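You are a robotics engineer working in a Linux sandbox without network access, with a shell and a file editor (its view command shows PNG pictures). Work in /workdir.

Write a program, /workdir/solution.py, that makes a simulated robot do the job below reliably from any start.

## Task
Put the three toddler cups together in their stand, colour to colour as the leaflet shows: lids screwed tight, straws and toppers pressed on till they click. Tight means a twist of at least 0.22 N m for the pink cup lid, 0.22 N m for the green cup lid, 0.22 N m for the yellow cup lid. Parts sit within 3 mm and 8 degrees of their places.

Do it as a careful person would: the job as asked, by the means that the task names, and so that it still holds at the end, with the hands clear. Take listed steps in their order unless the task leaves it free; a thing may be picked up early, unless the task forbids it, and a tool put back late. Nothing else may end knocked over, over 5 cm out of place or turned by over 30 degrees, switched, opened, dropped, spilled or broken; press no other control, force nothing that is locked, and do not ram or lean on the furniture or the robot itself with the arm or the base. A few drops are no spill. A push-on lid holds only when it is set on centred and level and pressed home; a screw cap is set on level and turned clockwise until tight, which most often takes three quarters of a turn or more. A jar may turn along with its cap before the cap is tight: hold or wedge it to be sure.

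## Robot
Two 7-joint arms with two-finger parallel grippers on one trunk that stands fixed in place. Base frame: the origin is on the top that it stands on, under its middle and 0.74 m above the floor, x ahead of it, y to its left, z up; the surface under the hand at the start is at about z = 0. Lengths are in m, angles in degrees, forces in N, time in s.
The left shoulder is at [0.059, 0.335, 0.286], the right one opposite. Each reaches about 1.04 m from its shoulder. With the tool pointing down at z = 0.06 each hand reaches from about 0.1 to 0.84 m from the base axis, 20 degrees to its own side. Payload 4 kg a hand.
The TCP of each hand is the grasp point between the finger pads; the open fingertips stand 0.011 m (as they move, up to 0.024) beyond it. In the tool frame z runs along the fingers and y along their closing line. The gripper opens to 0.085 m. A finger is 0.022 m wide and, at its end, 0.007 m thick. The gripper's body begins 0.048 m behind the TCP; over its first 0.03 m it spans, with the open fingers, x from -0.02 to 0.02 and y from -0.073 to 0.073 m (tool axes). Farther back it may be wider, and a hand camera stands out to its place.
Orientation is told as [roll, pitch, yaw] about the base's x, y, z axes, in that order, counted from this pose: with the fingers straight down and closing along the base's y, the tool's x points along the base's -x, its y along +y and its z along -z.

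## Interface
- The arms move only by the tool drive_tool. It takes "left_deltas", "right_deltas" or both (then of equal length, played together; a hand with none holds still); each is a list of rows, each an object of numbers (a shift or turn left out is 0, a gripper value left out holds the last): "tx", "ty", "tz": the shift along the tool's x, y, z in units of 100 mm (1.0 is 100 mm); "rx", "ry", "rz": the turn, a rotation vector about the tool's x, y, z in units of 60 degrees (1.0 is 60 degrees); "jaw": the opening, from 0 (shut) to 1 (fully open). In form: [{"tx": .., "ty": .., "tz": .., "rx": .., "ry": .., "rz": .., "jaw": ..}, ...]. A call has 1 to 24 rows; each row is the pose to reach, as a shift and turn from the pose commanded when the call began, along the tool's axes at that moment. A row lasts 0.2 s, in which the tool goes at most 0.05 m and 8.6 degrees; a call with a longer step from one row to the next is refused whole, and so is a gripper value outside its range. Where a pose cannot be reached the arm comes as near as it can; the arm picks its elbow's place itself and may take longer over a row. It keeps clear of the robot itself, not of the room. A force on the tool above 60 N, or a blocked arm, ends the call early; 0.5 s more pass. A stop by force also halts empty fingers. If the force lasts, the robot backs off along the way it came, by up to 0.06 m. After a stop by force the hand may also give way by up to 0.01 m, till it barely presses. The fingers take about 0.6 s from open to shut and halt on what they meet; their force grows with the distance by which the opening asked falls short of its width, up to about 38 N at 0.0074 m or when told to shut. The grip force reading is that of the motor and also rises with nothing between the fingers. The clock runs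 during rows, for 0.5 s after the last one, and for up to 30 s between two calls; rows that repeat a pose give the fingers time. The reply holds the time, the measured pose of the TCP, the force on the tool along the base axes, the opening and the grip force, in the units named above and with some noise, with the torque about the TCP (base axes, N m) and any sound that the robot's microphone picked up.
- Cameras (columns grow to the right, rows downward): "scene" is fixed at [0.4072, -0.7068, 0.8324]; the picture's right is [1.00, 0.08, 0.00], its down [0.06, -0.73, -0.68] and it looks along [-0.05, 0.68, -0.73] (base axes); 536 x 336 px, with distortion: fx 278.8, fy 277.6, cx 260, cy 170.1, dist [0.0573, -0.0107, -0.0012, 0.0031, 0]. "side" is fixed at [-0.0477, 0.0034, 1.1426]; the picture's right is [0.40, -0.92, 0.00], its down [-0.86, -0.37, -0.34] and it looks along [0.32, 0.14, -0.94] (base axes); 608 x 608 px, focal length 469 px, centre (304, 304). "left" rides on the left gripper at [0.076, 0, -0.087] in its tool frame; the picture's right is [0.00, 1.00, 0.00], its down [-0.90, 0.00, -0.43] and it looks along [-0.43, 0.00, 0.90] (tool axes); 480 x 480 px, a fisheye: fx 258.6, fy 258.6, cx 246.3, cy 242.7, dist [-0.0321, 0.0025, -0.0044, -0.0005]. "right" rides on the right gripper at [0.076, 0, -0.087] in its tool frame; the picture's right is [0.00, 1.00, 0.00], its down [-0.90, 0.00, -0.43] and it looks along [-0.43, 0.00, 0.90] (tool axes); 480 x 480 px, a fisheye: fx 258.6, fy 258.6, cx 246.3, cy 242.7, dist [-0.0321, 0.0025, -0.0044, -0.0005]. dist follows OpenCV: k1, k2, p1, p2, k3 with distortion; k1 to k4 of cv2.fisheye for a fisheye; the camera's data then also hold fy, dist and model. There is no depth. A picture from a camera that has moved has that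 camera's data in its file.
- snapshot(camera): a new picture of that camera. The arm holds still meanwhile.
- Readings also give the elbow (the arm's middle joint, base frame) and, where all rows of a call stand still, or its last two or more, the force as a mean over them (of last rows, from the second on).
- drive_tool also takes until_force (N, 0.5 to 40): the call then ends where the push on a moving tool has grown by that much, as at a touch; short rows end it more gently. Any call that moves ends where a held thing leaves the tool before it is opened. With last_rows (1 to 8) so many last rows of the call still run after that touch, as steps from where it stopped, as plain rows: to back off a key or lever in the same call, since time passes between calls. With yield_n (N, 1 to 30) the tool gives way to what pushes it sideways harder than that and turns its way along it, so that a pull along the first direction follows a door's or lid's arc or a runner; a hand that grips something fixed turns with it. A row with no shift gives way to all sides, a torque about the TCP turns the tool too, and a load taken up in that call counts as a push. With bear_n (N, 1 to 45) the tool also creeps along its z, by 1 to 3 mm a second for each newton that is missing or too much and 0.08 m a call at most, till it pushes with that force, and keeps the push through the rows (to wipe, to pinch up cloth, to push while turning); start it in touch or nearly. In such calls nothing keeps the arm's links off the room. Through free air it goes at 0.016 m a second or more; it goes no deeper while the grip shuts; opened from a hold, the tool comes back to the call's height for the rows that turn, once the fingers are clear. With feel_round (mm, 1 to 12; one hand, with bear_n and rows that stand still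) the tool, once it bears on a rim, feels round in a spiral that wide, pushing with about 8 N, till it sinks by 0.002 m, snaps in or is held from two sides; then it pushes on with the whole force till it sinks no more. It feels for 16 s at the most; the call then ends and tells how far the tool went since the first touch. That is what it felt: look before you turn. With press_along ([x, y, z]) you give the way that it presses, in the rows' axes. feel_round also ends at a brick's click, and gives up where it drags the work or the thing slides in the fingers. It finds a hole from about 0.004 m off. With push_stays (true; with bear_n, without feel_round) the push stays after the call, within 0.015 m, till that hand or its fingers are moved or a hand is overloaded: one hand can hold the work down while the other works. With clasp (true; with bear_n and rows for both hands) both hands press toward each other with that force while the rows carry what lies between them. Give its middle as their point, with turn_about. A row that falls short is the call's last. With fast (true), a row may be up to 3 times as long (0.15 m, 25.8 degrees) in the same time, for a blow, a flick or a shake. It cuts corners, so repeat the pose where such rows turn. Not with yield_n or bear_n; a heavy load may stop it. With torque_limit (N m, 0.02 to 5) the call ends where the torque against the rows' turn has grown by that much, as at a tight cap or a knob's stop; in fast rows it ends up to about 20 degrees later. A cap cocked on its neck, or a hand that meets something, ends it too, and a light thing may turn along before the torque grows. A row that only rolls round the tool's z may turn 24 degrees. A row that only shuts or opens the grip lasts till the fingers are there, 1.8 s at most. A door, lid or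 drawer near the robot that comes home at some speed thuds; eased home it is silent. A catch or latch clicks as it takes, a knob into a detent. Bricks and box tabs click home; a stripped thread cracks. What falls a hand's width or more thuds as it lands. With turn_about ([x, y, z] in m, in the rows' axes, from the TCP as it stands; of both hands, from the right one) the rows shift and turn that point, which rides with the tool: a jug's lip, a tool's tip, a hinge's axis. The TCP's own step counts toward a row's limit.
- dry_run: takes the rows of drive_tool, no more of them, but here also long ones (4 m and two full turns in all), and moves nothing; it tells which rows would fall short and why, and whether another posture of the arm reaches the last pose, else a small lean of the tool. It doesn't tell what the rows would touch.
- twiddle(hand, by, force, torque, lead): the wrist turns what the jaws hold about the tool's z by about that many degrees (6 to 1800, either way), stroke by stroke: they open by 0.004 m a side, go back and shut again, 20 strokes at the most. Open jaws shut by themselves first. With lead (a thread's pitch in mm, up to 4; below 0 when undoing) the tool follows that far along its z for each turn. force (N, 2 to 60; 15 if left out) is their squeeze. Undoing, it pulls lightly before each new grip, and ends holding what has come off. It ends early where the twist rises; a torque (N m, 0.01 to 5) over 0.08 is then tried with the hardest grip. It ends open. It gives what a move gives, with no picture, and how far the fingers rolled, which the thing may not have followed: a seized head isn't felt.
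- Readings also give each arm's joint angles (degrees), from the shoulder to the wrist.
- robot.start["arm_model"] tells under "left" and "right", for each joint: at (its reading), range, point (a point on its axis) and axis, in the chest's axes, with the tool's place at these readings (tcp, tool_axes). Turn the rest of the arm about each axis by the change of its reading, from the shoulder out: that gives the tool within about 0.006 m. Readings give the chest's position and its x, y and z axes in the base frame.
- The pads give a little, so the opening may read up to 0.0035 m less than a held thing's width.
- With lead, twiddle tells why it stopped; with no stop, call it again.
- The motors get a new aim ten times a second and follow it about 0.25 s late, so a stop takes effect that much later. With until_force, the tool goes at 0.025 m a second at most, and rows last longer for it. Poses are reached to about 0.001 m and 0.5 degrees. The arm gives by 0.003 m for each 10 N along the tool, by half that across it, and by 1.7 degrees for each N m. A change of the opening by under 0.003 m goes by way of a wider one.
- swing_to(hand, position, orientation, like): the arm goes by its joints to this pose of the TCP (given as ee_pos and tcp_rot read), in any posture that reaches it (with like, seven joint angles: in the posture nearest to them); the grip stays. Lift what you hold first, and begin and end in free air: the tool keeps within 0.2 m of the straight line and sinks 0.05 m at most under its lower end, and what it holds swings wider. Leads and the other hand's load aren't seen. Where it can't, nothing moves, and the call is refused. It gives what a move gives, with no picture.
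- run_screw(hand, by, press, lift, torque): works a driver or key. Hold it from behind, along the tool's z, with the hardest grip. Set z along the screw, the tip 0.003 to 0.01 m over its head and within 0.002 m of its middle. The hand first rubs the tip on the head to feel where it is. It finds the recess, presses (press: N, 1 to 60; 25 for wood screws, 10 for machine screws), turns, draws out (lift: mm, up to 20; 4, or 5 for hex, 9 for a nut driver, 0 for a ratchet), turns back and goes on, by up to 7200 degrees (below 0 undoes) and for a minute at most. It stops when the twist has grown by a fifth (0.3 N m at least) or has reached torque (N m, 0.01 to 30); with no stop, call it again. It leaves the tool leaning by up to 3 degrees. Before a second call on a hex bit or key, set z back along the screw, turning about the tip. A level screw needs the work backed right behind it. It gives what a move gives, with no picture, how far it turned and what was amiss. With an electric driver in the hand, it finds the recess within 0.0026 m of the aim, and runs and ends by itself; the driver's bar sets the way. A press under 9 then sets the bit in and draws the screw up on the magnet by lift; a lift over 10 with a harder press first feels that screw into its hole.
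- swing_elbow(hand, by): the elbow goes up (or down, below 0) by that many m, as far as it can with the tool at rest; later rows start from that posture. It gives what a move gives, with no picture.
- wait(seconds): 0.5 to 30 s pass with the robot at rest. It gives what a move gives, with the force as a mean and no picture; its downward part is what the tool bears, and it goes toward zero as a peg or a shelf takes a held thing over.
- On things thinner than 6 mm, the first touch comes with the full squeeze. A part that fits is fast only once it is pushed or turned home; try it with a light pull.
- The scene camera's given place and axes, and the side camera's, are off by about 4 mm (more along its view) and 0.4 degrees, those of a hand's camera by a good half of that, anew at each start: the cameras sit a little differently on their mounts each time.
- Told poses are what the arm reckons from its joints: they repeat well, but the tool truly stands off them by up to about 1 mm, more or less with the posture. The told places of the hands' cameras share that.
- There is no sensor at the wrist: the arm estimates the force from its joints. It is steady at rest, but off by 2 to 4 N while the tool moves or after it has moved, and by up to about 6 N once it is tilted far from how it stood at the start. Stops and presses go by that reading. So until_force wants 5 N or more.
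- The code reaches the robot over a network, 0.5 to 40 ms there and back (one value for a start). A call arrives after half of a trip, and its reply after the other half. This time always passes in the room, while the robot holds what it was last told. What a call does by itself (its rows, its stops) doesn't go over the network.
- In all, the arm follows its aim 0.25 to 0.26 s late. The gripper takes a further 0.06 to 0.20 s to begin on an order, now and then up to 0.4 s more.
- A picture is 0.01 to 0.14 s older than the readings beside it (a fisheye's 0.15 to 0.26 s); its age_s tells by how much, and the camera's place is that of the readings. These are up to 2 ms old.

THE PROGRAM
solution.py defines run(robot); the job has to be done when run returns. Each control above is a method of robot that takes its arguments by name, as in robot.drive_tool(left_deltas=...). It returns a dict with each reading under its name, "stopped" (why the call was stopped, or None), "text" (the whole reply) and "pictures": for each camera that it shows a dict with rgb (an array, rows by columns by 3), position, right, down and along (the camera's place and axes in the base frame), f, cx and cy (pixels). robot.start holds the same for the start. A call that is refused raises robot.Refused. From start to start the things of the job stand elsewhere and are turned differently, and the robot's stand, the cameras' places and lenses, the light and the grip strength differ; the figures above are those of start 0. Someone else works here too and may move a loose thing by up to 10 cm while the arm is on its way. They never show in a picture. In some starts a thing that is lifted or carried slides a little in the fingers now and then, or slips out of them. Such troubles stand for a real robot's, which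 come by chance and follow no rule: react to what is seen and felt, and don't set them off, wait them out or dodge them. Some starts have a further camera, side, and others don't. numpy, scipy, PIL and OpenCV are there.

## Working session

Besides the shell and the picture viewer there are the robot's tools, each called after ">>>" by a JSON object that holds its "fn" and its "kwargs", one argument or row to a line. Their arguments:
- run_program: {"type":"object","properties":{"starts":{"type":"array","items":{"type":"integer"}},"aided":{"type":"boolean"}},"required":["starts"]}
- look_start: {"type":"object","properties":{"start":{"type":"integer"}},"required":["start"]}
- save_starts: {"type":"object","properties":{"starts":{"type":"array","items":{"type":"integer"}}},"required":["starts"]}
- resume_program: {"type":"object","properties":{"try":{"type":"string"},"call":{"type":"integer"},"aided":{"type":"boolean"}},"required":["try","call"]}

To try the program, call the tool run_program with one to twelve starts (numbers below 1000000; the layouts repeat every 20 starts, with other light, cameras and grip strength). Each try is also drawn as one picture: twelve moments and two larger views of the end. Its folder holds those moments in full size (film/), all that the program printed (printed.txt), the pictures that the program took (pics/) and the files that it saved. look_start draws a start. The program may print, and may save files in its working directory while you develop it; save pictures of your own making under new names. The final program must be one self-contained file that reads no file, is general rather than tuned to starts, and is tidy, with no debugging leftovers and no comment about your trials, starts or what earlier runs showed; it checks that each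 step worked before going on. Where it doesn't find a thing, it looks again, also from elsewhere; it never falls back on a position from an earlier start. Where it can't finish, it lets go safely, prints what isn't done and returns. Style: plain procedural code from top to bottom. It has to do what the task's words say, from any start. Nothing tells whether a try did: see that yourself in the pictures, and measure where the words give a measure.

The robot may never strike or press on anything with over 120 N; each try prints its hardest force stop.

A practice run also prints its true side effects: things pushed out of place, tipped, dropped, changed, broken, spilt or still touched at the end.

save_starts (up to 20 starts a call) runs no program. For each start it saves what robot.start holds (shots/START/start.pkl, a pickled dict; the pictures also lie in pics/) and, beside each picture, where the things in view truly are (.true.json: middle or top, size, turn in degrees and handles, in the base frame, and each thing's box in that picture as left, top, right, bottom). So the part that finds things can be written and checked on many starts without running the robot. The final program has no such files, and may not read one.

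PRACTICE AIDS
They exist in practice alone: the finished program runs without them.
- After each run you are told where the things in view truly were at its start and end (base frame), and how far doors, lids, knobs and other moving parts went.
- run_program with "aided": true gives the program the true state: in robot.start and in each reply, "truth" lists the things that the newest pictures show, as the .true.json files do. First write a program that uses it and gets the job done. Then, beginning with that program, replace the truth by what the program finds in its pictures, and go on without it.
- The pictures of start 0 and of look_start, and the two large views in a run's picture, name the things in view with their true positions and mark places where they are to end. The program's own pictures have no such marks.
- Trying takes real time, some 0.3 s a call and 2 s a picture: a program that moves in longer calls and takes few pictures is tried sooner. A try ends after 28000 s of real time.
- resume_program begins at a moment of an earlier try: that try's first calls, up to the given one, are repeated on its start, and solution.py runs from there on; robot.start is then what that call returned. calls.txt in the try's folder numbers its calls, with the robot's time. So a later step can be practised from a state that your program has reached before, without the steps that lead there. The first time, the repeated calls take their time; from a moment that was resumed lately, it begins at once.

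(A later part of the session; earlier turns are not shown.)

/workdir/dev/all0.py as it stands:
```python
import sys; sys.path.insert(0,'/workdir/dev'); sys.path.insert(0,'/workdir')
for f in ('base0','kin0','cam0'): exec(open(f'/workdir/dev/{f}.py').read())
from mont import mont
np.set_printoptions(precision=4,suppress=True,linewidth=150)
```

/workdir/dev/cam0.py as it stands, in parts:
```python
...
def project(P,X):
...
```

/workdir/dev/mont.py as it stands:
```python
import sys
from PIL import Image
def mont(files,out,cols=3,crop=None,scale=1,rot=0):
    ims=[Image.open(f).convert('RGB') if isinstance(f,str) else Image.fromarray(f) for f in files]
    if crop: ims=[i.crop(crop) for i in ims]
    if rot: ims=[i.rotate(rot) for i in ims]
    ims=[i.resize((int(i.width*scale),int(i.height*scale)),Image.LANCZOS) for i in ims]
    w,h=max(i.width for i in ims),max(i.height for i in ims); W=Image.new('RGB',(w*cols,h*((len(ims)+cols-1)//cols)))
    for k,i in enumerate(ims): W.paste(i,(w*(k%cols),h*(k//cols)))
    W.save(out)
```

View /workdir/v/a.png

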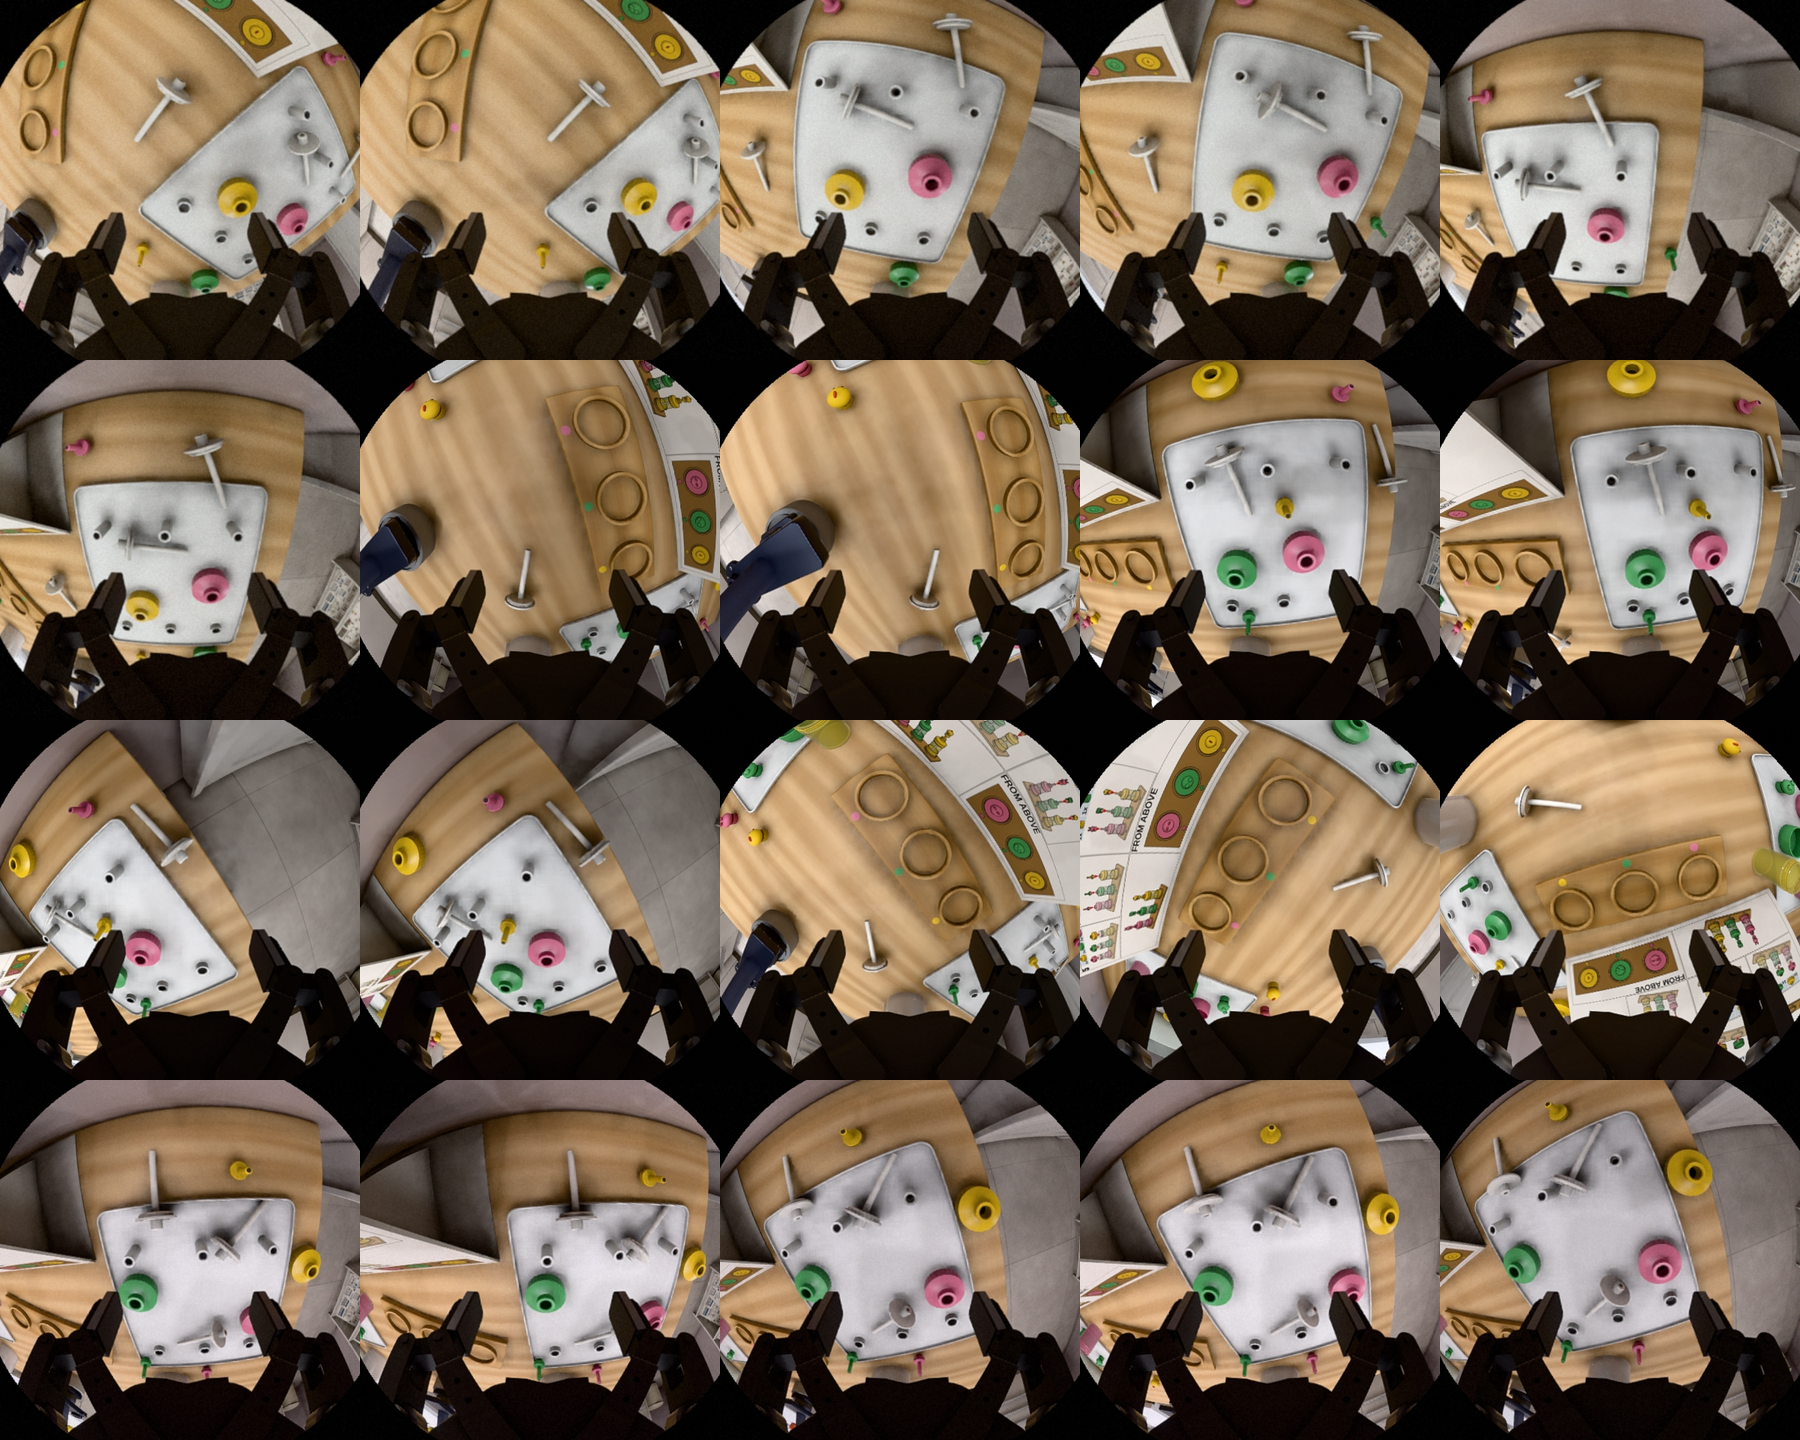

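>>> {"fn": "run_program", "kwargs": {
  "starts": [104,105,106,107,108,109,110,111,112],
  "aided": true
}}

```text
start 104: the program ran to its end; ended at 55 s after 37 calls; force stops 0; side effects: none; picture: runs/013_start104/film.png
truly, at the start (base frame, m): bamboo cup stand middle [0.321, 0.126, 0.013], turned 77.0 degrees; pink cup boot middle [0.301, 0.456, 0.021], turned 72.0 degrees; pink toddler cup middle [0.575, 0.423, 0.048], turned -133.0 degrees; straw seal middle [0.163, -0.051, 0.015], turned 82.0 degrees; green cup boot middle [0.382, 0.388, 0.021], turned -89.0 degrees; green toddler cup middle [0.477, 0.369, 0.052], turned -78.0 degrees; straw seal middle [0.519, -0.261, 0.017], turned -119.0 degrees; yellow cup boot middle [0.149, 0.531, 0.017], turned 3.0 degrees; yellow toddler cup middle [0.465, 0.525, 0.052], turned -55.0 degrees; straw seal middle [0.291, -0.29, 0.019], turned -156.0 degrees; pink cup lid middle [0.374, -0.431, 0.019], turned 26.0 degrees; pink drinking straw middle [0.157, -0.272, 0.026], turned 82.0 degrees; rabbit topper middle [0.174, 0.301, 0.028], turned 125.0 degrees; green cup lid middle [0.36, -0.087, 0.019], turned 101.0 degrees; green drinking straw middle [0.282, -0.426, 0.026], turned -151.0 degrees; frog topper middle [0.145, 0.442, 0.022], turned 40.0 degrees
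truly, at the end (base frame, m): bamboo cup stand middle [0.321, 0.126, 0.013], turned 77.0 degrees; pink cup boot middle [0.301, 0.456, 0.021], turned 72.0 degrees; pink toddler cup middle [0.575, 0.423, 0.048], turned -133.0 degrees; straw seal middle [0.163, -0.051, 0.015], turned 82.0 degrees; green cup boot middle [0.382, 0.388, 0.021], turned -89.0 degrees; green toddler cup middle [0.477, 0.369, 0.052], turned -78.0 degrees; straw seal middle [0.519, -0.261, 0.017], turned -119.0 degrees; yellow cup boot middle [0.149, 0.531, 0.017], turned 3.0 degrees; yellow toddler cup middle [0.465, 0.525, 0.052], turned -55.0 degrees; straw seal middle [0.291, -0.29, 0.019], turned -156.0 degrees; pink cup lid middle [0.374, -0.431, 0.019], turned 26.0 degrees; pink drinking straw middle [0.157, -0.272, 0.026], turned 82.0 degrees; rabbit topper middle [0.174, 0.301, 0.028], turned 125.0 degrees; green cup lid middle [0.36, -0.087, 0.019], turned 101.0 degrees; green drinking straw middle [0.282, -0.426, 0.026], turned -151.0 degrees; frog topper middle [0.145, 0.442, 0.022], turned 40.0 degrees
87.16174459457397

start 105: the program ran to its end; ended at 75 s after 45 calls; force stops 0; side effects: none; picture: runs/013_start105/film.png
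truly, at the start (base frame, m): bamboo cup stand middle [0.273, -0.05, 0.013], turned -90.0 degrees; pink cup boot middle [0.518, 0.278, 0.017], turned 158.0 degrees; pink toddler cup middle [0.214, 0.407, 0.052], turned 15.0 degrees; straw seal middle [0.481, -0.308, 0.02], turned 61.0 degrees; green cup boot middle [0.407, 0.326, 0.021], turned 112.0 degrees; green toddler cup middle [0.32, 0.334, 0.052], turned -136.0 degrees; straw seal middle [0.275, -0.535, 0.022], turned -123.0 degrees; yellow cup boot middle [0.151, 0.137, 0.017], turned -13.0 degrees; yellow toddler cup middle [0.545, 0.378, 0.048], turned 10.0 degrees; straw seal middle [0.193, -0.581, 0.015], turned -94.0 degrees; pink cup lid middle [0.058, -0.234, 0.019], turned -113.0 degrees; pink drinking straw middle [0.457, -0.459, 0.03], turned 35.0 degrees; rabbit topper middle [0.3, 0.14, 0.028], turned 29.0 degrees; green cup lid middle [0.158, -0.085, 0.019], turned 160.0 degrees; green drinking straw middle [0.159, -0.368, 0.03], turned -41.0 degrees; frog topper middle [0.108, 0.067, 0.022], turned -114.0 degrees
truly, at the end (base frame, m): bamboo cup stand middle [0.273, -0.05, 0.013], turned -90.0 degrees; pink cup boot middle [0.518, 0.278, 0.017], turned 158.0 degrees; pink toddler cup middle [0.214, 0.407, 0.052], turned 15.0 degrees; straw seal middle [0.481, -0.308, 0.02], turned 61.0 degrees; green cup boot middle [0.407, 0.326, 0.021], turned 112.0 degrees; green toddler cup middle [0.32, 0.334, 0.052], turned -136.0 degrees; straw seal middle [0.275, -0.535, 0.022], turned -123.0 degrees; yellow cup boot middle [0.151, 0.137, 0.017], turned -13.0 degrees; yellow toddler cup middle [0.545, 0.378, 0.048], turned 10.0 degrees; straw seal middle [0.193, -0.581, 0.015], turned -94.0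 degrees; pink cup lid middle [0.058, -0.234, 0.019], turned -113.0 degrees; pink drinking straw middle [0.457, -0.459, 0.03], turned 35.0 degrees; rabbit topper middle [0.3, 0.14, 0.028], turned 29.0 degrees; green cup lid middle [0.158, -0.085, 0.019], turned 160.0 degrees; green drinking straw middle [0.159, -0.368, 0.03], turned -41.0 degrees; frog topper middle [0.108, 0.067, 0.022], turned -114.0 degrees
120.43461441993713

start 106: the program ran to its end; ended at 51 s after 37 calls; force stops 0; side effects: none; picture: runs/013_start106/film.png
truly, at the start (base frame, m): bamboo cup stand middle [0.338, 0.1, 0.013], turned -88.0 degrees; pink cup boot middle [0.342, 0.457, 0.021], turned -89.0 degrees; pink toddler cup middle [0.39, 0.303, 0.048], turned 117.0 degrees; straw seal middle [0.462, -0.202, 0.019], turned 76.0 degrees; green cup boot middle [0.228, 0.458, 0.021], turned -29.0 degrees; green toddler cup middle [0.587, 0.483, 0.048], turned 63.0 degrees; straw seal middle [0.149, -0.14, 0.015], turned 38.0 degrees; yellow cup boot middle [0.358, 0.553, 0.021], turned -90.0 degrees; yellow toddler cup middle [0.436, 0.403, 0.052], turned 79.0 degrees; straw seal middle [0.28, -0.132, 0.017], turned -179.0 degrees; pink cup lid middle [0.263, -0.361, 0.023], turned -174.0 degrees; pink drinking straw middle [0.557, -0.179, 0.026], turned -151.0 degrees; rabbit topper middle [0.342, 0.376, 0.032], turned -139.0 degrees; green cup lid middle [0.525, -0.429, 0.019], turned -178.0 degrees; green drinking straw middle [0.09, -0.244, 0.026], turned 179.0 degrees; frog topper middle [0.289, 0.293, 0.022], turned -43.0 degrees
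truly, at the end (base frame, m): bamboo cup stand middle [0.338, 0.1, 0.013], turned -88.0 degrees; pink cup boot middle [0.342, 0.457, 0.021], turned -89.0 degrees; pink toddler cup middle [0.39, 0.303, 0.048], turned 117.0 degrees; straw seal middle [0.462, -0.202, 0.019], turned 76.0 degrees; green cup boot middle [0.228, 0.458, 0.021], turned -29.0 degrees; green toddler cup middle [0.587, 0.483, 0.048], turned 63.0 degrees; straw seal middle [0.149, -0.14, 0.015], turned 38.0 degrees; yellow cup boot middle [0.358, 0.553, 0.021], turned -90.0 degrees; yellow toddler cup middle [0.436, 0.403, 0.052], turned 79.0 degrees; straw seal middle [0.28, -0.132, 0.017], turned -179.0 degrees; pink cup lid middle [0.263, -0.361, 0.023], turned -174.0 degrees; pink drinking straw middle [0.557, -0.179, 0.026], turned -151.0 degrees; rabbit topper middle [0.342, 0.376, 0.032], turned -139.0 degrees; green cup lid middle [0.525, -0.429, 0.019], turned -178.0 degrees; green drinking straw middle [0.09, -0.244, 0.026], turned 179.0 degrees; frog topper middle [0.289, 0.293, 0.022], turned -43.0 degrees
79.9233181476593

start 107: the program ran to its end; ended at 71 s after 41 calls; force stops 0; side effects: none; picture: runs/013_start107/film.png
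truly, at the start (base frame, m): bamboo cup stand middle [0.339, 0.05, 0.013], turned -94.0 degrees; pink cup boot middle [0.358, 0.415, 0.021], turned -90.0 degrees; pink toddler cup middle [0.489, 0.324, 0.052], turned -84.0 degrees; straw seal middle [0.547, -0.432, 0.017], turned -112.0 degrees; green cup boot middle [0.397, 0.249, 0.017], turned 89.0 degrees; green toddler cup middle [0.29, 0.343, 0.052], turned -179.0 degrees; straw seal middle [0.407, -0.313, 0.019], turned -107.0 degrees; yellow cup boot middle [0.358, 0.503, 0.021], turned -90.0 degrees; yellow toddler cup middle [0.453, 0.428, 0.052], turned -18.0 degrees; straw seal middle [0.236, -0.415, 0.022], turned -159.0 degrees; pink cup lid middle [0.321, -0.33, 0.023], turned -89.0 degrees; pink drinking straw middle [0.209, -0.124, 0.026], turned -138.0 degrees; rabbit topper middle [0.234, 0.494, 0.032], turned -25.0 degrees; green cup lid middle [0.572, -0.324, 0.019], turned 134.0 degrees; green drinking straw middle [0.397, -0.419, 0.03], turned 33.0 degrees; frog topper middle [0.559, 0.317, 0.022], turned -51.0 degrees
truly, at the end (base frame, m): bamboo cup stand middle [0.339, 0.05, 0.013], turned -94.0 degrees; pink cup boot middle [0.358, 0.415, 0.021], turned -90.0 degrees; pink toddler cup middle [0.489, 0.324, 0.052], turned -84.0 degrees; straw seal middle [0.547, -0.432, 0.017], turned -112.0 degrees; green cup boot middle [0.397, 0.249, 0.017], turned 89.0 degrees; green toddler cup middle [0.29, 0.343, 0.052], turned -179.0 degrees; straw seal middle [0.407, -0.313, 0.019], turned -107.0 degrees; yellow cup boot middle [0.358, 0.503, 0.021], turned -90.0 degrees; yellow toddler cup middle [0.453, 0.428, 0.052], turned -18.0 degrees; straw seal middle [0.236, -0.415, 0.022],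 turned -159.0 degrees; pink cup lid middle [0.321, -0.33, 0.023], turned -89.0 degrees; pink drinking straw middle [0.209, -0.124, 0.026], turned -138.0 degrees; rabbit topper middle [0.234, 0.494, 0.032], turned -25.0 degrees; green cup lid middle [0.572, -0.324, 0.019], turned 134.0 degrees; green drinking straw middle [0.397, -0.419, 0.03], turned 33.0 degrees; frog topper middle [0.559, 0.317, 0.022], turned -51.0 degrees
108.2842309474945

start 108: the program ran to its end; ended at 70 s after 41 calls; force stops 0; side effects: none; picture: runs/013_start108/film.png
truly, at the start (base frame, m): bamboo cup stand middle [0.311, 0.153, 0.013], turned -87.0 degrees; pink cup boot middle [0.188, 0.263, 0.017], turned 56.0 degrees; pink toddler cup middle [0.373, 0.44, 0.052], turned 42.0 degrees; straw seal middle [0.482, -0.222, 0.019], turned 155.0 degrees; green cup boot middle [0.271, 0.429, 0.021], turned 103.0 degrees; green toddler cup middle [0.402, 0.574, 0.052], turned -160.0 degrees; straw seal middle [0.413, -0.215, 0.053], turned -90.0 degrees; yellow cup boot middle [0.3, 0.57, 0.021], turned -19.0 degrees; yellow toddler cup middle [0.538, 0.607, 0.048], turned 73.0 degrees; straw seal middle [0.173, -0.209, 0.019], turned 155.0 degrees; pink cup lid middle [0.076, -0.227, 0.019], turned -129.0 degrees; pink drinking straw middle [0.083, -0.054, 0.026], turned -104.0 degrees; rabbit topper middle [0.178, 0.465, 0.032], turned 48.0 degrees; green cup lid middle [0.358, -0.138, 0.023], turned -19.0 degrees; green drinking straw middle [0.314, -0.375, 0.026], turned 128.0 degrees; frog topper middle [0.521, 0.483, 0.022], turned -59.0 degrees
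truly, at the end (base frame, m): bamboo cup stand middle [0.311, 0.153, 0.013], turned -87.0 degrees; pink cup boot middle [0.188, 0.263, 0.017], turned 56.0 degrees; pink toddler cup middle [0.373, 0.44, 0.052], turned 42.0 degrees; straw seal middle [0.482, -0.222, 0.019], turned 155.0 degrees; green cup boot middle [0.271, 0.429, 0.021], turned 103.0 degrees; green toddler cup middle [0.402, 0.574, 0.052], turned -160.0 degrees; straw seal middle [0.413, -0.215, 0.053], turned -90.0 degrees; yellow cup boot middle [0.3, 0.57, 0.021], turned -19.0 degrees; yellow toddler cup middle [0.538, 0.607, 0.048], turned 73.0 degrees; straw seal middle [0.173, -0.209, 0.019], turned 155.0 degrees; pink cup lid middle [0.076, -0.227, 0.019], turned -129.0 degrees; pink drinking straw middle [0.083, -0.054, 0.026], turned -104.0 degrees; rabbit topper middle [0.178, 0.465, 0.032], turned 48.0 degrees; green cup lid middle [0.358, -0.138, 0.023], turned -19.0 degrees; green drinking straw middle [0.314, -0.375, 0.026], turned 128.0 degrees; frog topper middle [0.521, 0.483, 0.022], turned -59.0 degrees
103.63877773284912

start 109: the program ran to its end; ended at 43 s after 29 calls; force stops 0; side effects: none; picture: runs/013_start109/film.png
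truly, at the start (base frame, m): bamboo cup stand middle [0.308, 0.145, 0.013], turned -91.0 degrees; pink cup boot middle [0.304, 0.551, 0.021], turned 65.0 degrees; pink toddler cup middle [0.429, 0.422, 0.052], turned 86.0 degrees; straw seal middle [0.222, -0.267, 0.019], turned 96.0 degrees; green cup boot middle [0.21, 0.614, 0.021], turned -147.0 degrees; green toddler cup middle [0.518, 0.425, 0.048], turned 18.0 degrees; straw seal middle [0.449, -0.263, 0.017], turned 70.0 degrees; yellow cup boot middle [0.309, 0.436, 0.021], turned -74.0 degrees; yellow toddler cup middle [0.428, 0.599, 0.052], turned -89.0 degrees; straw seal middle [0.521, -0.166, 0.015], turned 133.0 degrees; pink cup lid middle [0.34, -0.253, 0.023], turned -81.0 degrees; pink drinking straw middle [0.245, -0.044, 0.026], turned -46.0 degrees; rabbit topper middle [0.101, 0.582, 0.028], turned 74.0 degrees; green cup lid middle [0.293, -0.142, 0.023], turned -91.0 degrees; green drinking straw middle [0.363, -0.053, 0.026], turned -96.0 degrees; frog topper middle [0.401, 0.543, 0.026], turned -163.0 degrees
truly, at the end (base frame, m): bamboo cup stand middle [0.308, 0.145, 0.013], turned -91.0 degrees; pink cup boot middle [0.304, 0.551, 0.021], turned 65.0 degrees; pink toddler cup middle [0.429, 0.422, 0.052], turned 86.0 degrees; straw seal middle [0.222, -0.267, 0.019], turned 96.0 degrees; green cup boot middle [0.21, 0.614, 0.021], turned -147.0 degrees; green toddler cup middle [0.518, 0.425, 0.048], turned 18.0 degrees; straw seal middle [0.449, -0.263, 0.017], turned 70.0 degrees; yellow cup boot middle [0.309, 0.436, 0.021], turned -74.0 degrees; yellow toddler cup middle [0.428, 0.599, 0.052], turned -89.0 degrees; straw seal middle [0.521, -0.166, 0.015], turned 133.0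 degrees; pink cup lid middle [0.34, -0.253, 0.023], turned -81.0 degrees; pink drinking straw middle [0.245, -0.044, 0.026], turned -46.0 degrees; rabbit topper middle [0.101, 0.582, 0.028], turned 74.0 degrees; green cup lid middle [0.293, -0.142, 0.023], turned -91.0 degrees; green drinking straw middle [0.363, -0.053, 0.026], turned -96.0 degrees; frog topper middle [0.401, 0.543, 0.026], turned -163.0 degrees
69.90588641166687

start 110: the program ran to its end; ended at 73 s after 45 calls; force stops 0; side effects: none; picture: runs/013_start110/film.png
truly, at the start (base frame, m): bamboo cup stand middle [0.334, 0.094, 0.013], turned -108.0 degrees; pink cup boot middle [0.36, 0.393, 0.021], turned 75.0 degrees; pink toddler cup middle [0.277, 0.456, 0.052], turned -103.0 degrees; straw seal middle [0.541, -0.248, 0.017], turned -74.0 degrees; green cup boot middle [0.28, 0.3, 0.017], turned -100.0 degrees; green toddler cup middle [0.567, 0.461, 0.048], turned 63.0 degrees; straw seal middle [0.486, -0.185, 0.019], turned 173.0 degrees; yellow cup boot middle [0.469, 0.557, 0.021], turned 129.0 degrees; yellow toddler cup middle [0.597, 0.569, 0.048], turned 166.0 degrees; straw seal middle [0.502, -0.354, 0.017], turned 72.0 degrees; pink cup lid middle [0.348, -0.294, 0.023], turned 157.0 degrees; pink drinking straw middle [0.41, -0.098, 0.026], turned -157.0 degrees; rabbit topper middle [0.462, 0.351, 0.032], turned 5.0 degrees; green cup lid middle [0.171, 0.088, 0.019], turned 43.0 degrees; green drinking straw middle [0.274, -0.387, 0.03], turned -65.0 degrees; frog topper middle [0.164, 0.496, 0.022], turned -37.0 degrees
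truly, at the end (base frame, m): bamboo cup stand middle [0.334, 0.094, 0.013], turned -108.0 degrees; pink cup boot middle [0.36, 0.393, 0.021], turned 75.0 degrees; pink toddler cup middle [0.277, 0.456, 0.052], turned -103.0 degrees; straw seal middle [0.541, -0.248, 0.017], turned -74.0 degrees; green cup boot middle [0.28, 0.3, 0.017], turned -100.0 degrees; green toddler cup middle [0.567, 0.461, 0.048], turned 63.0 degrees; straw seal middle [0.486, -0.185, 0.019], turned 173.0 degrees; yellow cup boot middle [0.469, 0.557, 0.021], turned 129.0 degrees; yellow toddler cup middle [0.597, 0.569, 0.048], turned 166.0 degrees; straw seal middle [0.502, -0.354, 0.017], turned 72.0 degrees; pink cup lid middle [0.348, -0.294, 0.023], turned 157.0 degrees; pink drinking straw middle [0.41, -0.098, 0.026], turned -157.0 degrees; rabbit topper middle [0.462, 0.351, 0.032], turned 5.0 degrees; green cup lid middle [0.171, 0.088, 0.019], turned 43.0 degrees; green drinking straw middle [0.274, -0.387, 0.03], turned -65.0 degrees; frog topper middle [0.164, 0.496, 0.022], turned -37.0 degrees
112.97421598434448

start 111: the program ran to its end; ended at 50 s after 37 calls; force stops 0; side effects: none; picture: runs/013_start111/film.png
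truly, at the start (base frame, m): bamboo cup stand middle [0.329, 0.047, 0.013], turned -80.0 degrees; pink cup boot middle [0.159, 0.234, 0.017], turned -176.0 degrees; pink toddler cup middle [0.297, 0.47, 0.052], turned -63.0 degrees; straw seal middle [0.354, -0.407, 0.018], turned 167.0 degrees; green cup boot middle [0.578, 0.394, 0.017], turned 97.0 degrees; green toddler cup middle [0.494, 0.534, 0.052], turned -79.0 degrees; straw seal middle [0.513, -0.275, 0.019], turned -5.0 degrees; yellow cup boot middle [0.162, 0.493, 0.017], turned 82.0 degrees; yellow toddler cup middle [0.405, 0.433, 0.052], turned 74.0 degrees; straw seal middle [0.289, -0.225, 0.019], turned -101.0 degrees; pink cup lid middle [0.563, -0.398, 0.019], turned 115.0 degrees; pink drinking straw middle [0.141, -0.268, 0.026], turned 105.0 degrees; rabbit topper middle [0.345, 0.541, 0.032], turned 79.0 degrees; green cup lid middle [0.158, -0.018, 0.019], turned -60.0 degrees; green drinking straw middle [0.222, -0.39, 0.03], turned -147.0 degrees; frog topper middle [0.403, 0.281, 0.022], turned -170.0 degrees
truly, at the end (base frame, m): bamboo cup stand middle [0.329, 0.047, 0.013], turned -80.0 degrees; pink cup boot middle [0.159, 0.234, 0.017], turned -176.0 degrees; pink toddler cup middle [0.297, 0.47, 0.052], turned -63.0 degrees; straw seal middle [0.354, -0.407, 0.018], turned 167.0 degrees; green cup boot middle [0.578, 0.394, 0.017], turned 97.0 degrees; green toddler cup middle [0.494, 0.534, 0.052], turned -79.0 degrees; straw seal middle [0.513, -0.275, 0.019], turned -5.0 degrees; yellow cup boot middle [0.162, 0.493, 0.017], turned 82.0 degrees; yellow toddler cup middle [0.405, 0.433, 0.052], turned 74.0 degrees; straw seal middle [0.289, -0.225, 0.019], turned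 -101.0 degrees; pink cup lid middle [0.563, -0.398, 0.019], turned 115.0 degrees; pink drinking straw middle [0.141, -0.268, 0.026], turned 105.0 degrees; rabbit topper middle [0.345, 0.541, 0.032], turned 79.0 degrees; green cup lid middle [0.158, -0.018, 0.019], turned -60.0 degrees; green drinking straw middle [0.222, -0.39, 0.03], turned -147.0 degrees; frog topper middle [0.403, 0.281, 0.022], turned -170.0 degrees
81.32524228096008

start 112: the program ran to its end; ended at 80 s after 45 calls; force stops 0; side effects: none; picture: runs/013_start112/film.png
truly, at the start (base frame, m): bamboo cup stand middle [0.273, -0.05, 0.013], turned -90.0 degrees; pink cup boot middle [0.215, 0.417, 0.021], turned 24.0 degrees; pink toddler cup middle [0.358, 0.148, 0.048], turned 7.0 degrees; straw seal middle [0.276, -0.254, 0.017], turned -131.0 degrees; green cup boot middle [0.308, 0.227, 0.021], turned -90.0 degrees; green toddler cup middle [0.264, 0.316, 0.052], turned 175.0 degrees; straw seal middle [0.452, -0.489, 0.021], turned -130.0 degrees; yellow cup boot middle [0.191, 0.22, 0.021], turned -81.0 degrees; yellow toddler cup middle [0.301, 0.419, 0.052], turned -152.0 degrees; straw seal middle [0.133, -0.552, 0.015], turned 4.0 degrees; pink cup lid middle [0.27, -0.46, 0.023], turned 145.0 degrees; pink drinking straw middle [0.339, -0.257, 0.026], turned 122.0 degrees; rabbit topper middle [0.144, 0.133, 0.028], turned -174.0 degrees; green cup lid middle [0.371, -0.336, 0.023], turned -101.0 degrees; green drinking straw middle [0.154, -0.457, 0.03], turned -98.0 degrees; frog topper middle [0.152, 0.068, 0.022], turned 92.0 degrees
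truly, at the end (base frame, m): bamboo cup stand middle [0.273, -0.05, 0.013], turned -90.0 degrees; pink cup boot middle [0.215, 0.417, 0.021], turned 24.0 degrees; pink toddler cup middle [0.358, 0.148, 0.048], turned 7.0 degrees; straw seal middle [0.276, -0.254, 0.017], turned -131.0 degrees; green cup boot middle [0.308, 0.227, 0.021], turned -90.0 degrees; green toddler cup middle [0.264, 0.316, 0.052], turned 175.0 degrees; straw seal middle [0.452, -0.489, 0.021], turned -130.0 degrees; yellow cup boot middle [0.191, 0.22, 0.021], turned -81.0 degrees; yellow toddler cup middle [0.301, 0.419, 0.052], turned -152.0 degrees; straw seal middle [0.133, -0.552, 0.015], turned 4.0 degrees; pink cup lid middle [0.27, -0.46, 0.023], turned 145.0 degrees; pink drinking straw middle [0.339, -0.257, 0.026], turned 122.0 degrees; rabbit topper middle [0.144, 0.133, 0.028], turned -174.0 degrees; green cup lid middle [0.371, -0.336, 0.023], turned -101.0 degrees; green drinking straw middle [0.154, -0.457, 0.03], turned -98.0 degrees; frog topper middle [0.152, 0.068, 0.022], turned 92.0 degrees
116.4418113231659
```

>>> {"fn": "run_program", "kwargs": {
  "starts": [113,114,115,116,117,118,119],
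  "aided": true
}}

```text
start 113: the program ran to its end; ended at 67 s after 41 calls; force stops 0; side effects: none; picture: runs/014_start113/film.png
truly, at the start (base frame, m): bamboo cup stand middle [0.317, -0.088, 0.013], turned -87.0 degrees; pink cup boot middle [0.295, 0.232, 0.021], turned -149.0 degrees; pink toddler cup middle [0.432, 0.228, 0.052], turned 125.0 degrees; straw seal middle [0.485, -0.408, 0.018], turned 81.0 degrees; green cup boot middle [0.133, 0.088, 0.017], turned 10.0 degrees; green toddler cup middle [0.3, 0.406, 0.052], turned 62.0 degrees; straw seal middle [0.123, -0.517, 0.017], turned 111.0 degrees; yellow cup boot middle [0.521, 0.333, 0.017], turned 148.0 degrees; yellow toddler cup middle [0.384, 0.326, 0.052], turned 162.0 degrees; straw seal middle [0.387, -0.36, 0.019], turned -156.0 degrees; pink cup lid middle [0.26, -0.4, 0.023], turned 94.0 degrees; pink drinking straw middle [0.129, -0.101, 0.026], turned -170.0 degrees; rabbit topper middle [0.158, 0.387, 0.032], turned -167.0 degrees; green cup lid middle [0.281, -0.318, 0.023], turned 103.0 degrees; green drinking straw middle [0.161, -0.354, 0.03], turned -2.0 degrees; frog topper middle [0.271, 0.333, 0.026], turned 64.0 degrees
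truly, at the end (base frame, m): bamboo cup stand middle [0.317, -0.088, 0.013], turned -87.0 degrees; pink cup boot middle [0.295, 0.232, 0.021], turned -149.0 degrees; pink toddler cup middle [0.432, 0.228, 0.052], turned 125.0 degrees; straw seal middle [0.485, -0.408, 0.018], turned 81.0 degrees; green cup boot middle [0.133, 0.088, 0.017], turned 10.0 degrees; green toddler cup middle [0.3, 0.406, 0.052], turned 62.0 degrees; straw seal middle [0.123, -0.517, 0.017], turned 111.0 degrees; yellow cup boot middle [0.521, 0.333, 0.017], turned 148.0 degrees; yellow toddler cup middle [0.384, 0.326, 0.052], turned 162.0 degrees; straw seal middle [0.387, -0.36, 0.019], turned -156.0 degrees; pink cup lid middle [0.26, -0.4, 0.023], turned 94.0 degrees; pink drinking straw middle [0.129, -0.101, 0.026], turned -170.0 degrees; rabbit topper middle [0.158, 0.387, 0.032], turned -167.0 degrees; green cup lid middle [0.281, -0.318, 0.023], turned 103.0 degrees; green drinking straw middle [0.161, -0.354, 0.03], turned -2.0 degrees; frog topper middle [0.271, 0.333, 0.026], turned 64.0 degrees
95.84573769569397

start 114: the program ran to its end; ended at 50 s after 33 calls; force stops 0; side effects: none; picture: runs/014_start114/film.png
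truly, at the start (base frame, m): bamboo cup stand middle [0.273, 0.15, 0.013], turned -90.0 degrees; pink cup boot middle [0.112, 0.583, 0.017], turned 115.0 degrees; pink toddler cup middle [0.254, 0.343, 0.048], turned -11.0 degrees; straw seal middle [0.264, -0.134, 0.019], turned -130.0 degrees; green cup boot middle [0.379, 0.417, 0.021], turned -138.0 degrees; green toddler cup middle [0.416, 0.585, 0.052], turned -61.0 degrees; straw seal middle [0.328, -0.373, 0.017], turned -159.0 degrees; yellow cup boot middle [0.277, 0.525, 0.021], turned 55.0 degrees; yellow toddler cup middle [0.522, 0.449, 0.048], turned 9.0 degrees; straw seal middle [0.08, -0.209, 0.015], turned -146.0 degrees; pink cup lid middle [0.529, -0.204, 0.019], turned -93.0 degrees; pink drinking straw middle [0.175, 0.086, 0.026], turned -136.0 degrees; rabbit topper middle [0.233, 0.628, 0.032], turned 50.0 degrees; green cup lid middle [0.202, -0.051, 0.019], turned -4.0 degrees; green drinking straw middle [0.237, -0.397, 0.011], turned 180.0 degrees; frog topper middle [0.386, 0.507, 0.026], turned -66.0 degrees
truly, at the end (base frame, m): bamboo cup stand middle [0.273, 0.15, 0.013], turned -90.0 degrees; pink cup boot middle [0.112, 0.583, 0.017], turned 115.0 degrees; pink toddler cup middle [0.254, 0.343, 0.048], turned -11.0 degrees; straw seal middle [0.264, -0.134, 0.019], turned -130.0 degrees; green cup boot middle [0.379, 0.417, 0.021], turned -138.0 degrees; green toddler cup middle [0.416, 0.585, 0.052], turned -61.0 degrees; straw seal middle [0.328, -0.373, 0.017], turned -159.0 degrees; yellow cup boot middle [0.277, 0.525, 0.021], turned 55.0 degrees; yellow toddler cup middle [0.522, 0.449, 0.048], turned 9.0 degrees; straw seal middle [0.08, -0.209, 0.015], turned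 -146.0 degrees; pink cup lid middle [0.529, -0.204, 0.019], turned -93.0 degrees; pink drinking straw middle [0.175, 0.086, 0.026], turned -136.0 degrees; rabbit topper middle [0.233, 0.628, 0.032], turned 50.0 degrees; green cup lid middle [0.202, -0.051, 0.019], turned -4.0 degrees; green drinking straw middle [0.237, -0.397, 0.011], turned 180.0 degrees; frog topper middle [0.386, 0.507, 0.026], turned -66.0 degrees
74.01930856704712

start 115: the program ran to its end; ended at 54 s after 37 calls; force stops 0; side effects: none; picture: runs/014_start115/film.png
truly, at the start (base frame, m): bamboo cup stand middle [0.286, -0.05, 0.013], turned -92.0 degrees; pink cup boot middle [0.526, 0.352, 0.017], turned -1.0 degrees; pink toddler cup middle [0.422, 0.218, 0.052], turned -179.0 degrees; straw seal middle [0.18, -0.157, 0.015], turned 177.0 degrees; green cup boot middle [0.147, 0.034, 0.017], turned -151.0 degrees; green toddler cup middle [0.285, 0.31, 0.052], turned 118.0 degrees; straw seal middle [0.382, -0.385, 0.019], turned -6.0 degrees; yellow cup boot middle [0.328, 0.418, 0.021], turned -161.0 degrees; yellow toddler cup middle [0.302, 0.151, 0.048], turned -100.0 degrees; straw seal middle [0.209, -0.584, 0.015], turned -56.0 degrees; pink cup lid middle [0.307, -0.409, 0.023], turned -172.0 degrees; pink drinking straw middle [0.496, -0.588, 0.026], turned 61.0 degrees; rabbit topper middle [0.224, 0.206, 0.032], turned -153.0 degrees; green cup lid middle [0.368, -0.509, 0.023], turned 168.0 degrees; green drinking straw middle [0.239, -0.471, 0.03], turned 171.0 degrees; frog topper middle [0.166, 0.402, 0.026], turned -117.0 degrees
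truly, at the end (base frame, m): bamboo cup stand middle [0.286, -0.05, 0.013], turned -92.0 degrees; pink cup boot middle [0.526, 0.352, 0.017], turned -1.0 degrees; pink toddler cup middle [0.422, 0.218, 0.052], turned -179.0 degrees; straw seal middle [0.18, -0.157, 0.015], turned 177.0 degrees; green cup boot middle [0.147, 0.034, 0.017], turned -151.0 degrees; green toddler cup middle [0.285, 0.31, 0.052], turned 118.0 degrees; straw seal middle [0.382, -0.385, 0.019], turned -6.0 degrees; yellow cup boot middle [0.328, 0.418, 0.021], turned -161.0 degrees; yellow toddler cup middle [0.302, 0.151, 0.048], turned -100.0 degrees; straw seal middle [0.209, -0.584, 0.015], turned -56.0 degrees; pink cup lid middle [0.307, -0.409, 0.023], turned -172.0 degrees; pink drinking straw middle [0.496, -0.588, 0.026], turned 61.0 degrees; rabbit topper middle [0.224, 0.206, 0.032], turned -153.0 degrees; green cup lid middle [0.368, -0.509, 0.023], turned 168.0 degrees; green drinking straw middle [0.239, -0.471, 0.03], turned 171.0 degrees; frog topper middle [0.166, 0.402, 0.026], turned -117.0 degrees
78.77345776557922

start 116: the program ran to its end; ended at 47 s after 33 calls; force stops 0; side effects: none; picture: runs/014_start116/film.png
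truly, at the start (base frame, m): bamboo cup stand middle [0.318, 0.1, 0.013], turned -82.0 degrees; pink cup boot middle [0.469, 0.462, 0.021], turned -155.0 degrees; pink toddler cup middle [0.571, 0.365, 0.048], turned -160.0 degrees; straw seal middle [0.223, -0.386, 0.022], turned -34.0 degrees; green cup boot middle [0.309, 0.369, 0.021], turned 123.0 degrees; green toddler cup middle [0.231, 0.462, 0.052], turned 94.0 degrees; straw seal middle [0.39, -0.426, 0.016], turned 176.0 degrees; yellow cup boot middle [0.452, 0.567, 0.021], turned -34.0 degrees; yellow toddler cup middle [0.406, 0.36, 0.052], turned -130.0 degrees; straw seal middle [0.314, -0.433, 0.015], turned 93.0 degrees; pink cup lid middle [0.228, -0.302, 0.023], turned -144.0 degrees; pink drinking straw middle [0.601, -0.217, 0.026], turned 155.0 degrees; rabbit topper middle [0.146, 0.452, 0.028], turned 112.0 degrees; green cup lid middle [0.225, -0.211, 0.023], turned 168.0 degrees; green drinking straw middle [0.507, -0.33, 0.03], turned -91.0 degrees; frog topper middle [0.164, 0.576, 0.022], turned -156.0 degrees
truly, at the end (base frame, m): bamboo cup stand middle [0.318, 0.1, 0.013], turned -82.0 degrees; pink cup boot middle [0.469, 0.462, 0.021], turned -155.0 degrees; pink toddler cup middle [0.571, 0.365, 0.048], turned -160.0 degrees; straw seal middle [0.223, -0.386, 0.022], turned -34.0 degrees; green cup boot middle [0.309, 0.369, 0.021], turned 123.0 degrees; green toddler cup middle [0.231, 0.462, 0.052], turned 94.0 degrees; straw seal middle [0.39, -0.426, 0.016], turned 176.0 degrees; yellow cup boot middle [0.452, 0.567, 0.021], turned -34.0 degrees; yellow toddler cup middle [0.406, 0.36, 0.052], turned -130.0 degrees; straw seal middle [0.314, -0.433, 0.015], turned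 93.0 degrees; pink cup lid middle [0.228, -0.302, 0.023], turned -144.0 degrees; pink drinking straw middle [0.601, -0.217, 0.026], turned 155.0 degrees; rabbit topper middle [0.146, 0.452, 0.028], turned 112.0 degrees; green cup lid middle [0.225, -0.211, 0.023], turned 168.0 degrees; green drinking straw middle [0.507, -0.33, 0.03], turned -91.0 degrees; frog topper middle [0.164, 0.576, 0.022], turned -156.0 degrees
71.01977491378784

start 117: the program ran to its end; ended at 48 s after 33 calls; force stops 0; side effects: none; picture: runs/014_start117/film.png
truly, at the start (base frame, m): bamboo cup stand middle [0.383, 0.12, 0.013], turned -91.0 degrees; pink cup boot middle [0.264, 0.555, 0.021], turned 175.0 degrees; pink toddler cup middle [0.233, 0.442, 0.052], turned -170.0 degrees; straw seal middle [0.514, -0.259, 0.019], turned 115.0 degrees; green cup boot middle [0.566, 0.436, 0.017], turned -69.0 degrees; green toddler cup middle [0.35, 0.568, 0.052], turned -75.0 degrees; straw seal middle [0.206, -0.392, 0.02], turned 123.0 degrees; yellow cup boot middle [0.163, 0.566, 0.017], turned -171.0 degrees; yellow toddler cup middle [0.381, 0.388, 0.052], turned -5.0 degrees; straw seal middle [0.231, -0.175, 0.022], turned -121.0 degrees; pink cup lid middle [0.316, -0.372, 0.023], turned -97.0 degrees; pink drinking straw middle [0.408, -0.11, 0.009], turned -170.0 degrees; rabbit topper middle [0.267, 0.295, 0.028], turned 69.0 degrees; green cup lid middle [0.196, 0.011, 0.019], turned -178.0 degrees; green drinking straw middle [0.361, -0.095, 0.026], turned 117.0 degrees; frog topper middle [0.208, 0.281, 0.022], turned -35.0 degrees
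truly, at the end (base frame, m): bamboo cup stand middle [0.383, 0.12, 0.013], turned -91.0 degrees; pink cup boot middle [0.264, 0.555, 0.021], turned 175.0 degrees; pink toddler cup middle [0.233, 0.442, 0.052], turned -170.0 degrees; straw seal middle [0.514, -0.259, 0.019], turned 115.0 degrees; green cup boot middle [0.566, 0.436, 0.017], turned -69.0 degrees; green toddler cup middle [0.35, 0.568, 0.052], turned -75.0 degrees; straw seal middle [0.206, -0.392, 0.02], turned 123.0 degrees; yellow cup boot middle [0.163, 0.566, 0.017], turned -171.0 degrees; yellow toddler cup middle [0.381, 0.388, 0.052], turned -5.0 degrees; straw seal middle [0.231, -0.175, 0.022], turned -121.0 degrees; pink cup lid middle [0.316, -0.372, 0.023], turned -97.0 degrees; pink drinking straw middle [0.408, -0.11, 0.009], turned -170.0 degrees; rabbit topper middle [0.267, 0.295, 0.028], turned 69.0 degrees; green cup lid middle [0.196, 0.011, 0.019], turned -178.0 degrees; green drinking straw middle [0.361, -0.095, 0.026], turned 117.0 degrees; frog topper middle [0.208, 0.281, 0.022], turned -35.0 degrees
69.40873217582703

start 118: the program ran to its end; ended at 55 s after 37 calls; force stops 0; side effects: none; picture: runs/014_start118/film.png
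truly, at the start (base frame, m): bamboo cup stand middle [0.327, 0.106, 0.013], turned -91.0 degrees; pink cup boot middle [0.275, 0.448, 0.021], turned 22.0 degrees; pink toddler cup middle [0.587, 0.37, 0.048], turned 131.0 degrees; straw seal middle [0.224, 0.002, 0.015], turned -173.0 degrees; green cup boot middle [0.358, 0.377, 0.021], turned -90.0 degrees; green toddler cup middle [0.48, 0.552, 0.052], turned 125.0 degrees; straw seal middle [0.548, -0.392, 0.015], turned 178.0 degrees; yellow cup boot middle [0.329, 0.566, 0.021], turned -19.0 degrees; yellow toddler cup middle [0.158, 0.262, 0.048], turned 44.0 degrees; straw seal middle [0.35, -0.119, 0.017], turned 0.0 degrees; pink cup lid middle [0.378, -0.243, 0.023], turned 119.0 degrees; pink drinking straw middle [0.149, 0.006, 0.026], turned 72.0 degrees; rabbit topper middle [0.208, 0.526, 0.032], turned -62.0 degrees; green cup lid middle [0.163, -0.153, 0.019], turned -158.0 degrees; green drinking straw middle [0.235, -0.142, 0.03], turned -66.0 degrees; frog topper middle [0.173, 0.385, 0.022], turned 69.0 degrees
truly, at the end (base frame, m): bamboo cup stand middle [0.327, 0.106, 0.013], turned -91.0 degrees; pink cup boot middle [0.275, 0.448, 0.021], turned 22.0 degrees; pink toddler cup middle [0.587, 0.37, 0.048], turned 131.0 degrees; straw seal middle [0.224, 0.002, 0.015], turned -173.0 degrees; green cup boot middle [0.358, 0.377, 0.021], turned -90.0 degrees; green toddler cup middle [0.48, 0.552, 0.052], turned 125.0 degrees; straw seal middle [0.548, -0.392, 0.015], turned 178.0 degrees; yellow cup boot middle [0.329, 0.566, 0.021], turned -19.0 degrees; yellow toddler cup middle [0.158, 0.262, 0.048], turned 44.0 degrees; straw seal middle [0.35, -0.119, 0.017], turned 0.0 degrees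; pink cup lid middle [0.378, -0.243, 0.023], turned 119.0 degrees; pink drinking straw middle [0.149, 0.006, 0.026], turned 72.0 degrees; rabbit topper middle [0.208, 0.526, 0.032], turned -62.0 degrees; green cup lid middle [0.163, -0.153, 0.019], turned -158.0 degrees; green drinking straw middle [0.235, -0.142, 0.03], turned -66.0 degrees; frog topper middle [0.173, 0.385, 0.022], turned 69.0 degrees
83.54393243789673

start 119: the program ran to its end; ended at 69 s after 41 calls; force stops 0; side effects: none; picture: runs/014_start119/film.png
truly, at the start (base frame, m): bamboo cup stand middle [0.274, -0.08, 0.013], turned -86.0 degrees; pink cup boot middle [0.218, 0.343, 0.021], turned 23.0 degrees; pink toddler cup middle [0.52, 0.234, 0.048], turned 123.0 degrees; straw seal middle [0.138, -0.44, 0.017], turned -115.0 degrees; green cup boot middle [0.251, 0.214, 0.021], turned -170.0 degrees; green toddler cup middle [0.405, 0.317, 0.052], turned -76.0 degrees; straw seal middle [0.242, -0.56, 0.017], turned -170.0 degrees; yellow cup boot middle [0.319, 0.353, 0.021], turned -64.0 degrees; yellow toddler cup middle [0.532, 0.399, 0.048], turned -135.0 degrees; straw seal middle [0.458, -0.31, 0.021], turned -16.0 degrees; pink cup lid middle [0.34, -0.503, 0.023], turned -82.0 degrees; pink drinking straw middle [0.386, -0.317, 0.03], turned 11.0 degrees; rabbit topper middle [0.094, 0.199, 0.028], turned -66.0 degrees; green cup lid middle [0.126, -0.217, 0.019], turned -66.0 degrees; green drinking straw middle [0.556, -0.539, 0.026], turned 82.0 degrees; frog topper middle [0.202, 0.12, 0.022], turned 171.0 degrees
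truly, at the end (base frame, m): bamboo cup stand middle [0.274, -0.08, 0.013], turned -86.0 degrees; pink cup boot middle [0.218, 0.343, 0.021], turned 23.0 degrees; pink toddler cup middle [0.52, 0.234, 0.048], turned 123.0 degrees; straw seal middle [0.138, -0.44, 0.017], turned -115.0 degrees; green cup boot middle [0.251, 0.214, 0.021], turned -170.0 degrees; green toddler cup middle [0.405, 0.317, 0.052], turned -76.0 degrees; straw seal middle [0.242, -0.56, 0.017], turned -170.0 degrees; yellow cup boot middle [0.319, 0.353, 0.021], turned -64.0 degrees; yellow toddler cup middle [0.532, 0.399, 0.048], turned -135.0 degrees; straw seal middle [0.458, -0.31, 0.021], turned -16.0 degrees; pink cup lid middle [0.34, -0.503, 0.023], turned -82.0 degrees; pink drinking straw middle [0.386, -0.317, 0.03], turned 11.0 degrees; rabbit topper middle [0.094, 0.199, 0.028], turned -66.0 degrees; green cup lid middle [0.126, -0.217, 0.019], turned -66.0 degrees; green drinking straw middle [0.556, -0.539, 0.026], turned 82.0 degrees; frog topper middle [0.202, 0.12, 0.022], turned 171.0 degrees
90.45795488357544
```

```bash
cd /workdir
cat > dev/data.py <<'EOF'
import glob,pickle
def survey(s):
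    f=sorted(glob.glob(f'/workdir/runs/01[1-4]_start{100+s}/survey.pkl'))[-1]
    d=pickle.load(open(f,'rb'))
    for i,p in enumerate(d['pics']): p.setdefault('tag','survey' if i<12 else 'calib')
    return d
EOF
python -c "
exec(open('dev/all0.py').read())
from data import survey
ims=[]
for s in range(20):
    d=survey(s)
    res=0.003; xs=np.arange(0.75,-0.15,-res); ys=np.arange(0.85,-0.85,-res)
    X=np.stack(np.broadcast_arrays(xs[:,None],ys[None,:],0.0),-1)
    best=np.full(X.shape[:2],9.); out=np.zeros(X.shape,np.uint8)
    for P in d['pics'][:12]:
        uv=project(P,X).astype(np.float32); im=cv2.remap(P['rgb'],uv[...,0],uv[...,1],cv2.INTER_LINEAR)
        dist=np.linalg.norm(X[...,:2]-np.array(P['position'][:2]),axis=-1)+5*(im.max(-1)<45)
        m=dist<best; out[m]=im[m]; best[m]=dist[m]
    for x in (0,.2,.4,.6): cv2.line(out,(0,int((0.75-x)/res)),(8,int((0.75-x)/res)),(255,0,0))
    for y in np.arange(-.8,.81,.2): cv2.line(out,(int((0.85-y)/res),0),(int((0.85-y)/res),10),(255,0,0))
    cv2.putText(out,str(s),(5,290),0,0.7,(255,255,0),2)
    ims.append(out)
mont(ims[:12],'v/a.png',cols=3); mont(ims[12:],'v/b.png',cols=3)
"
```

```text
(no output)
```

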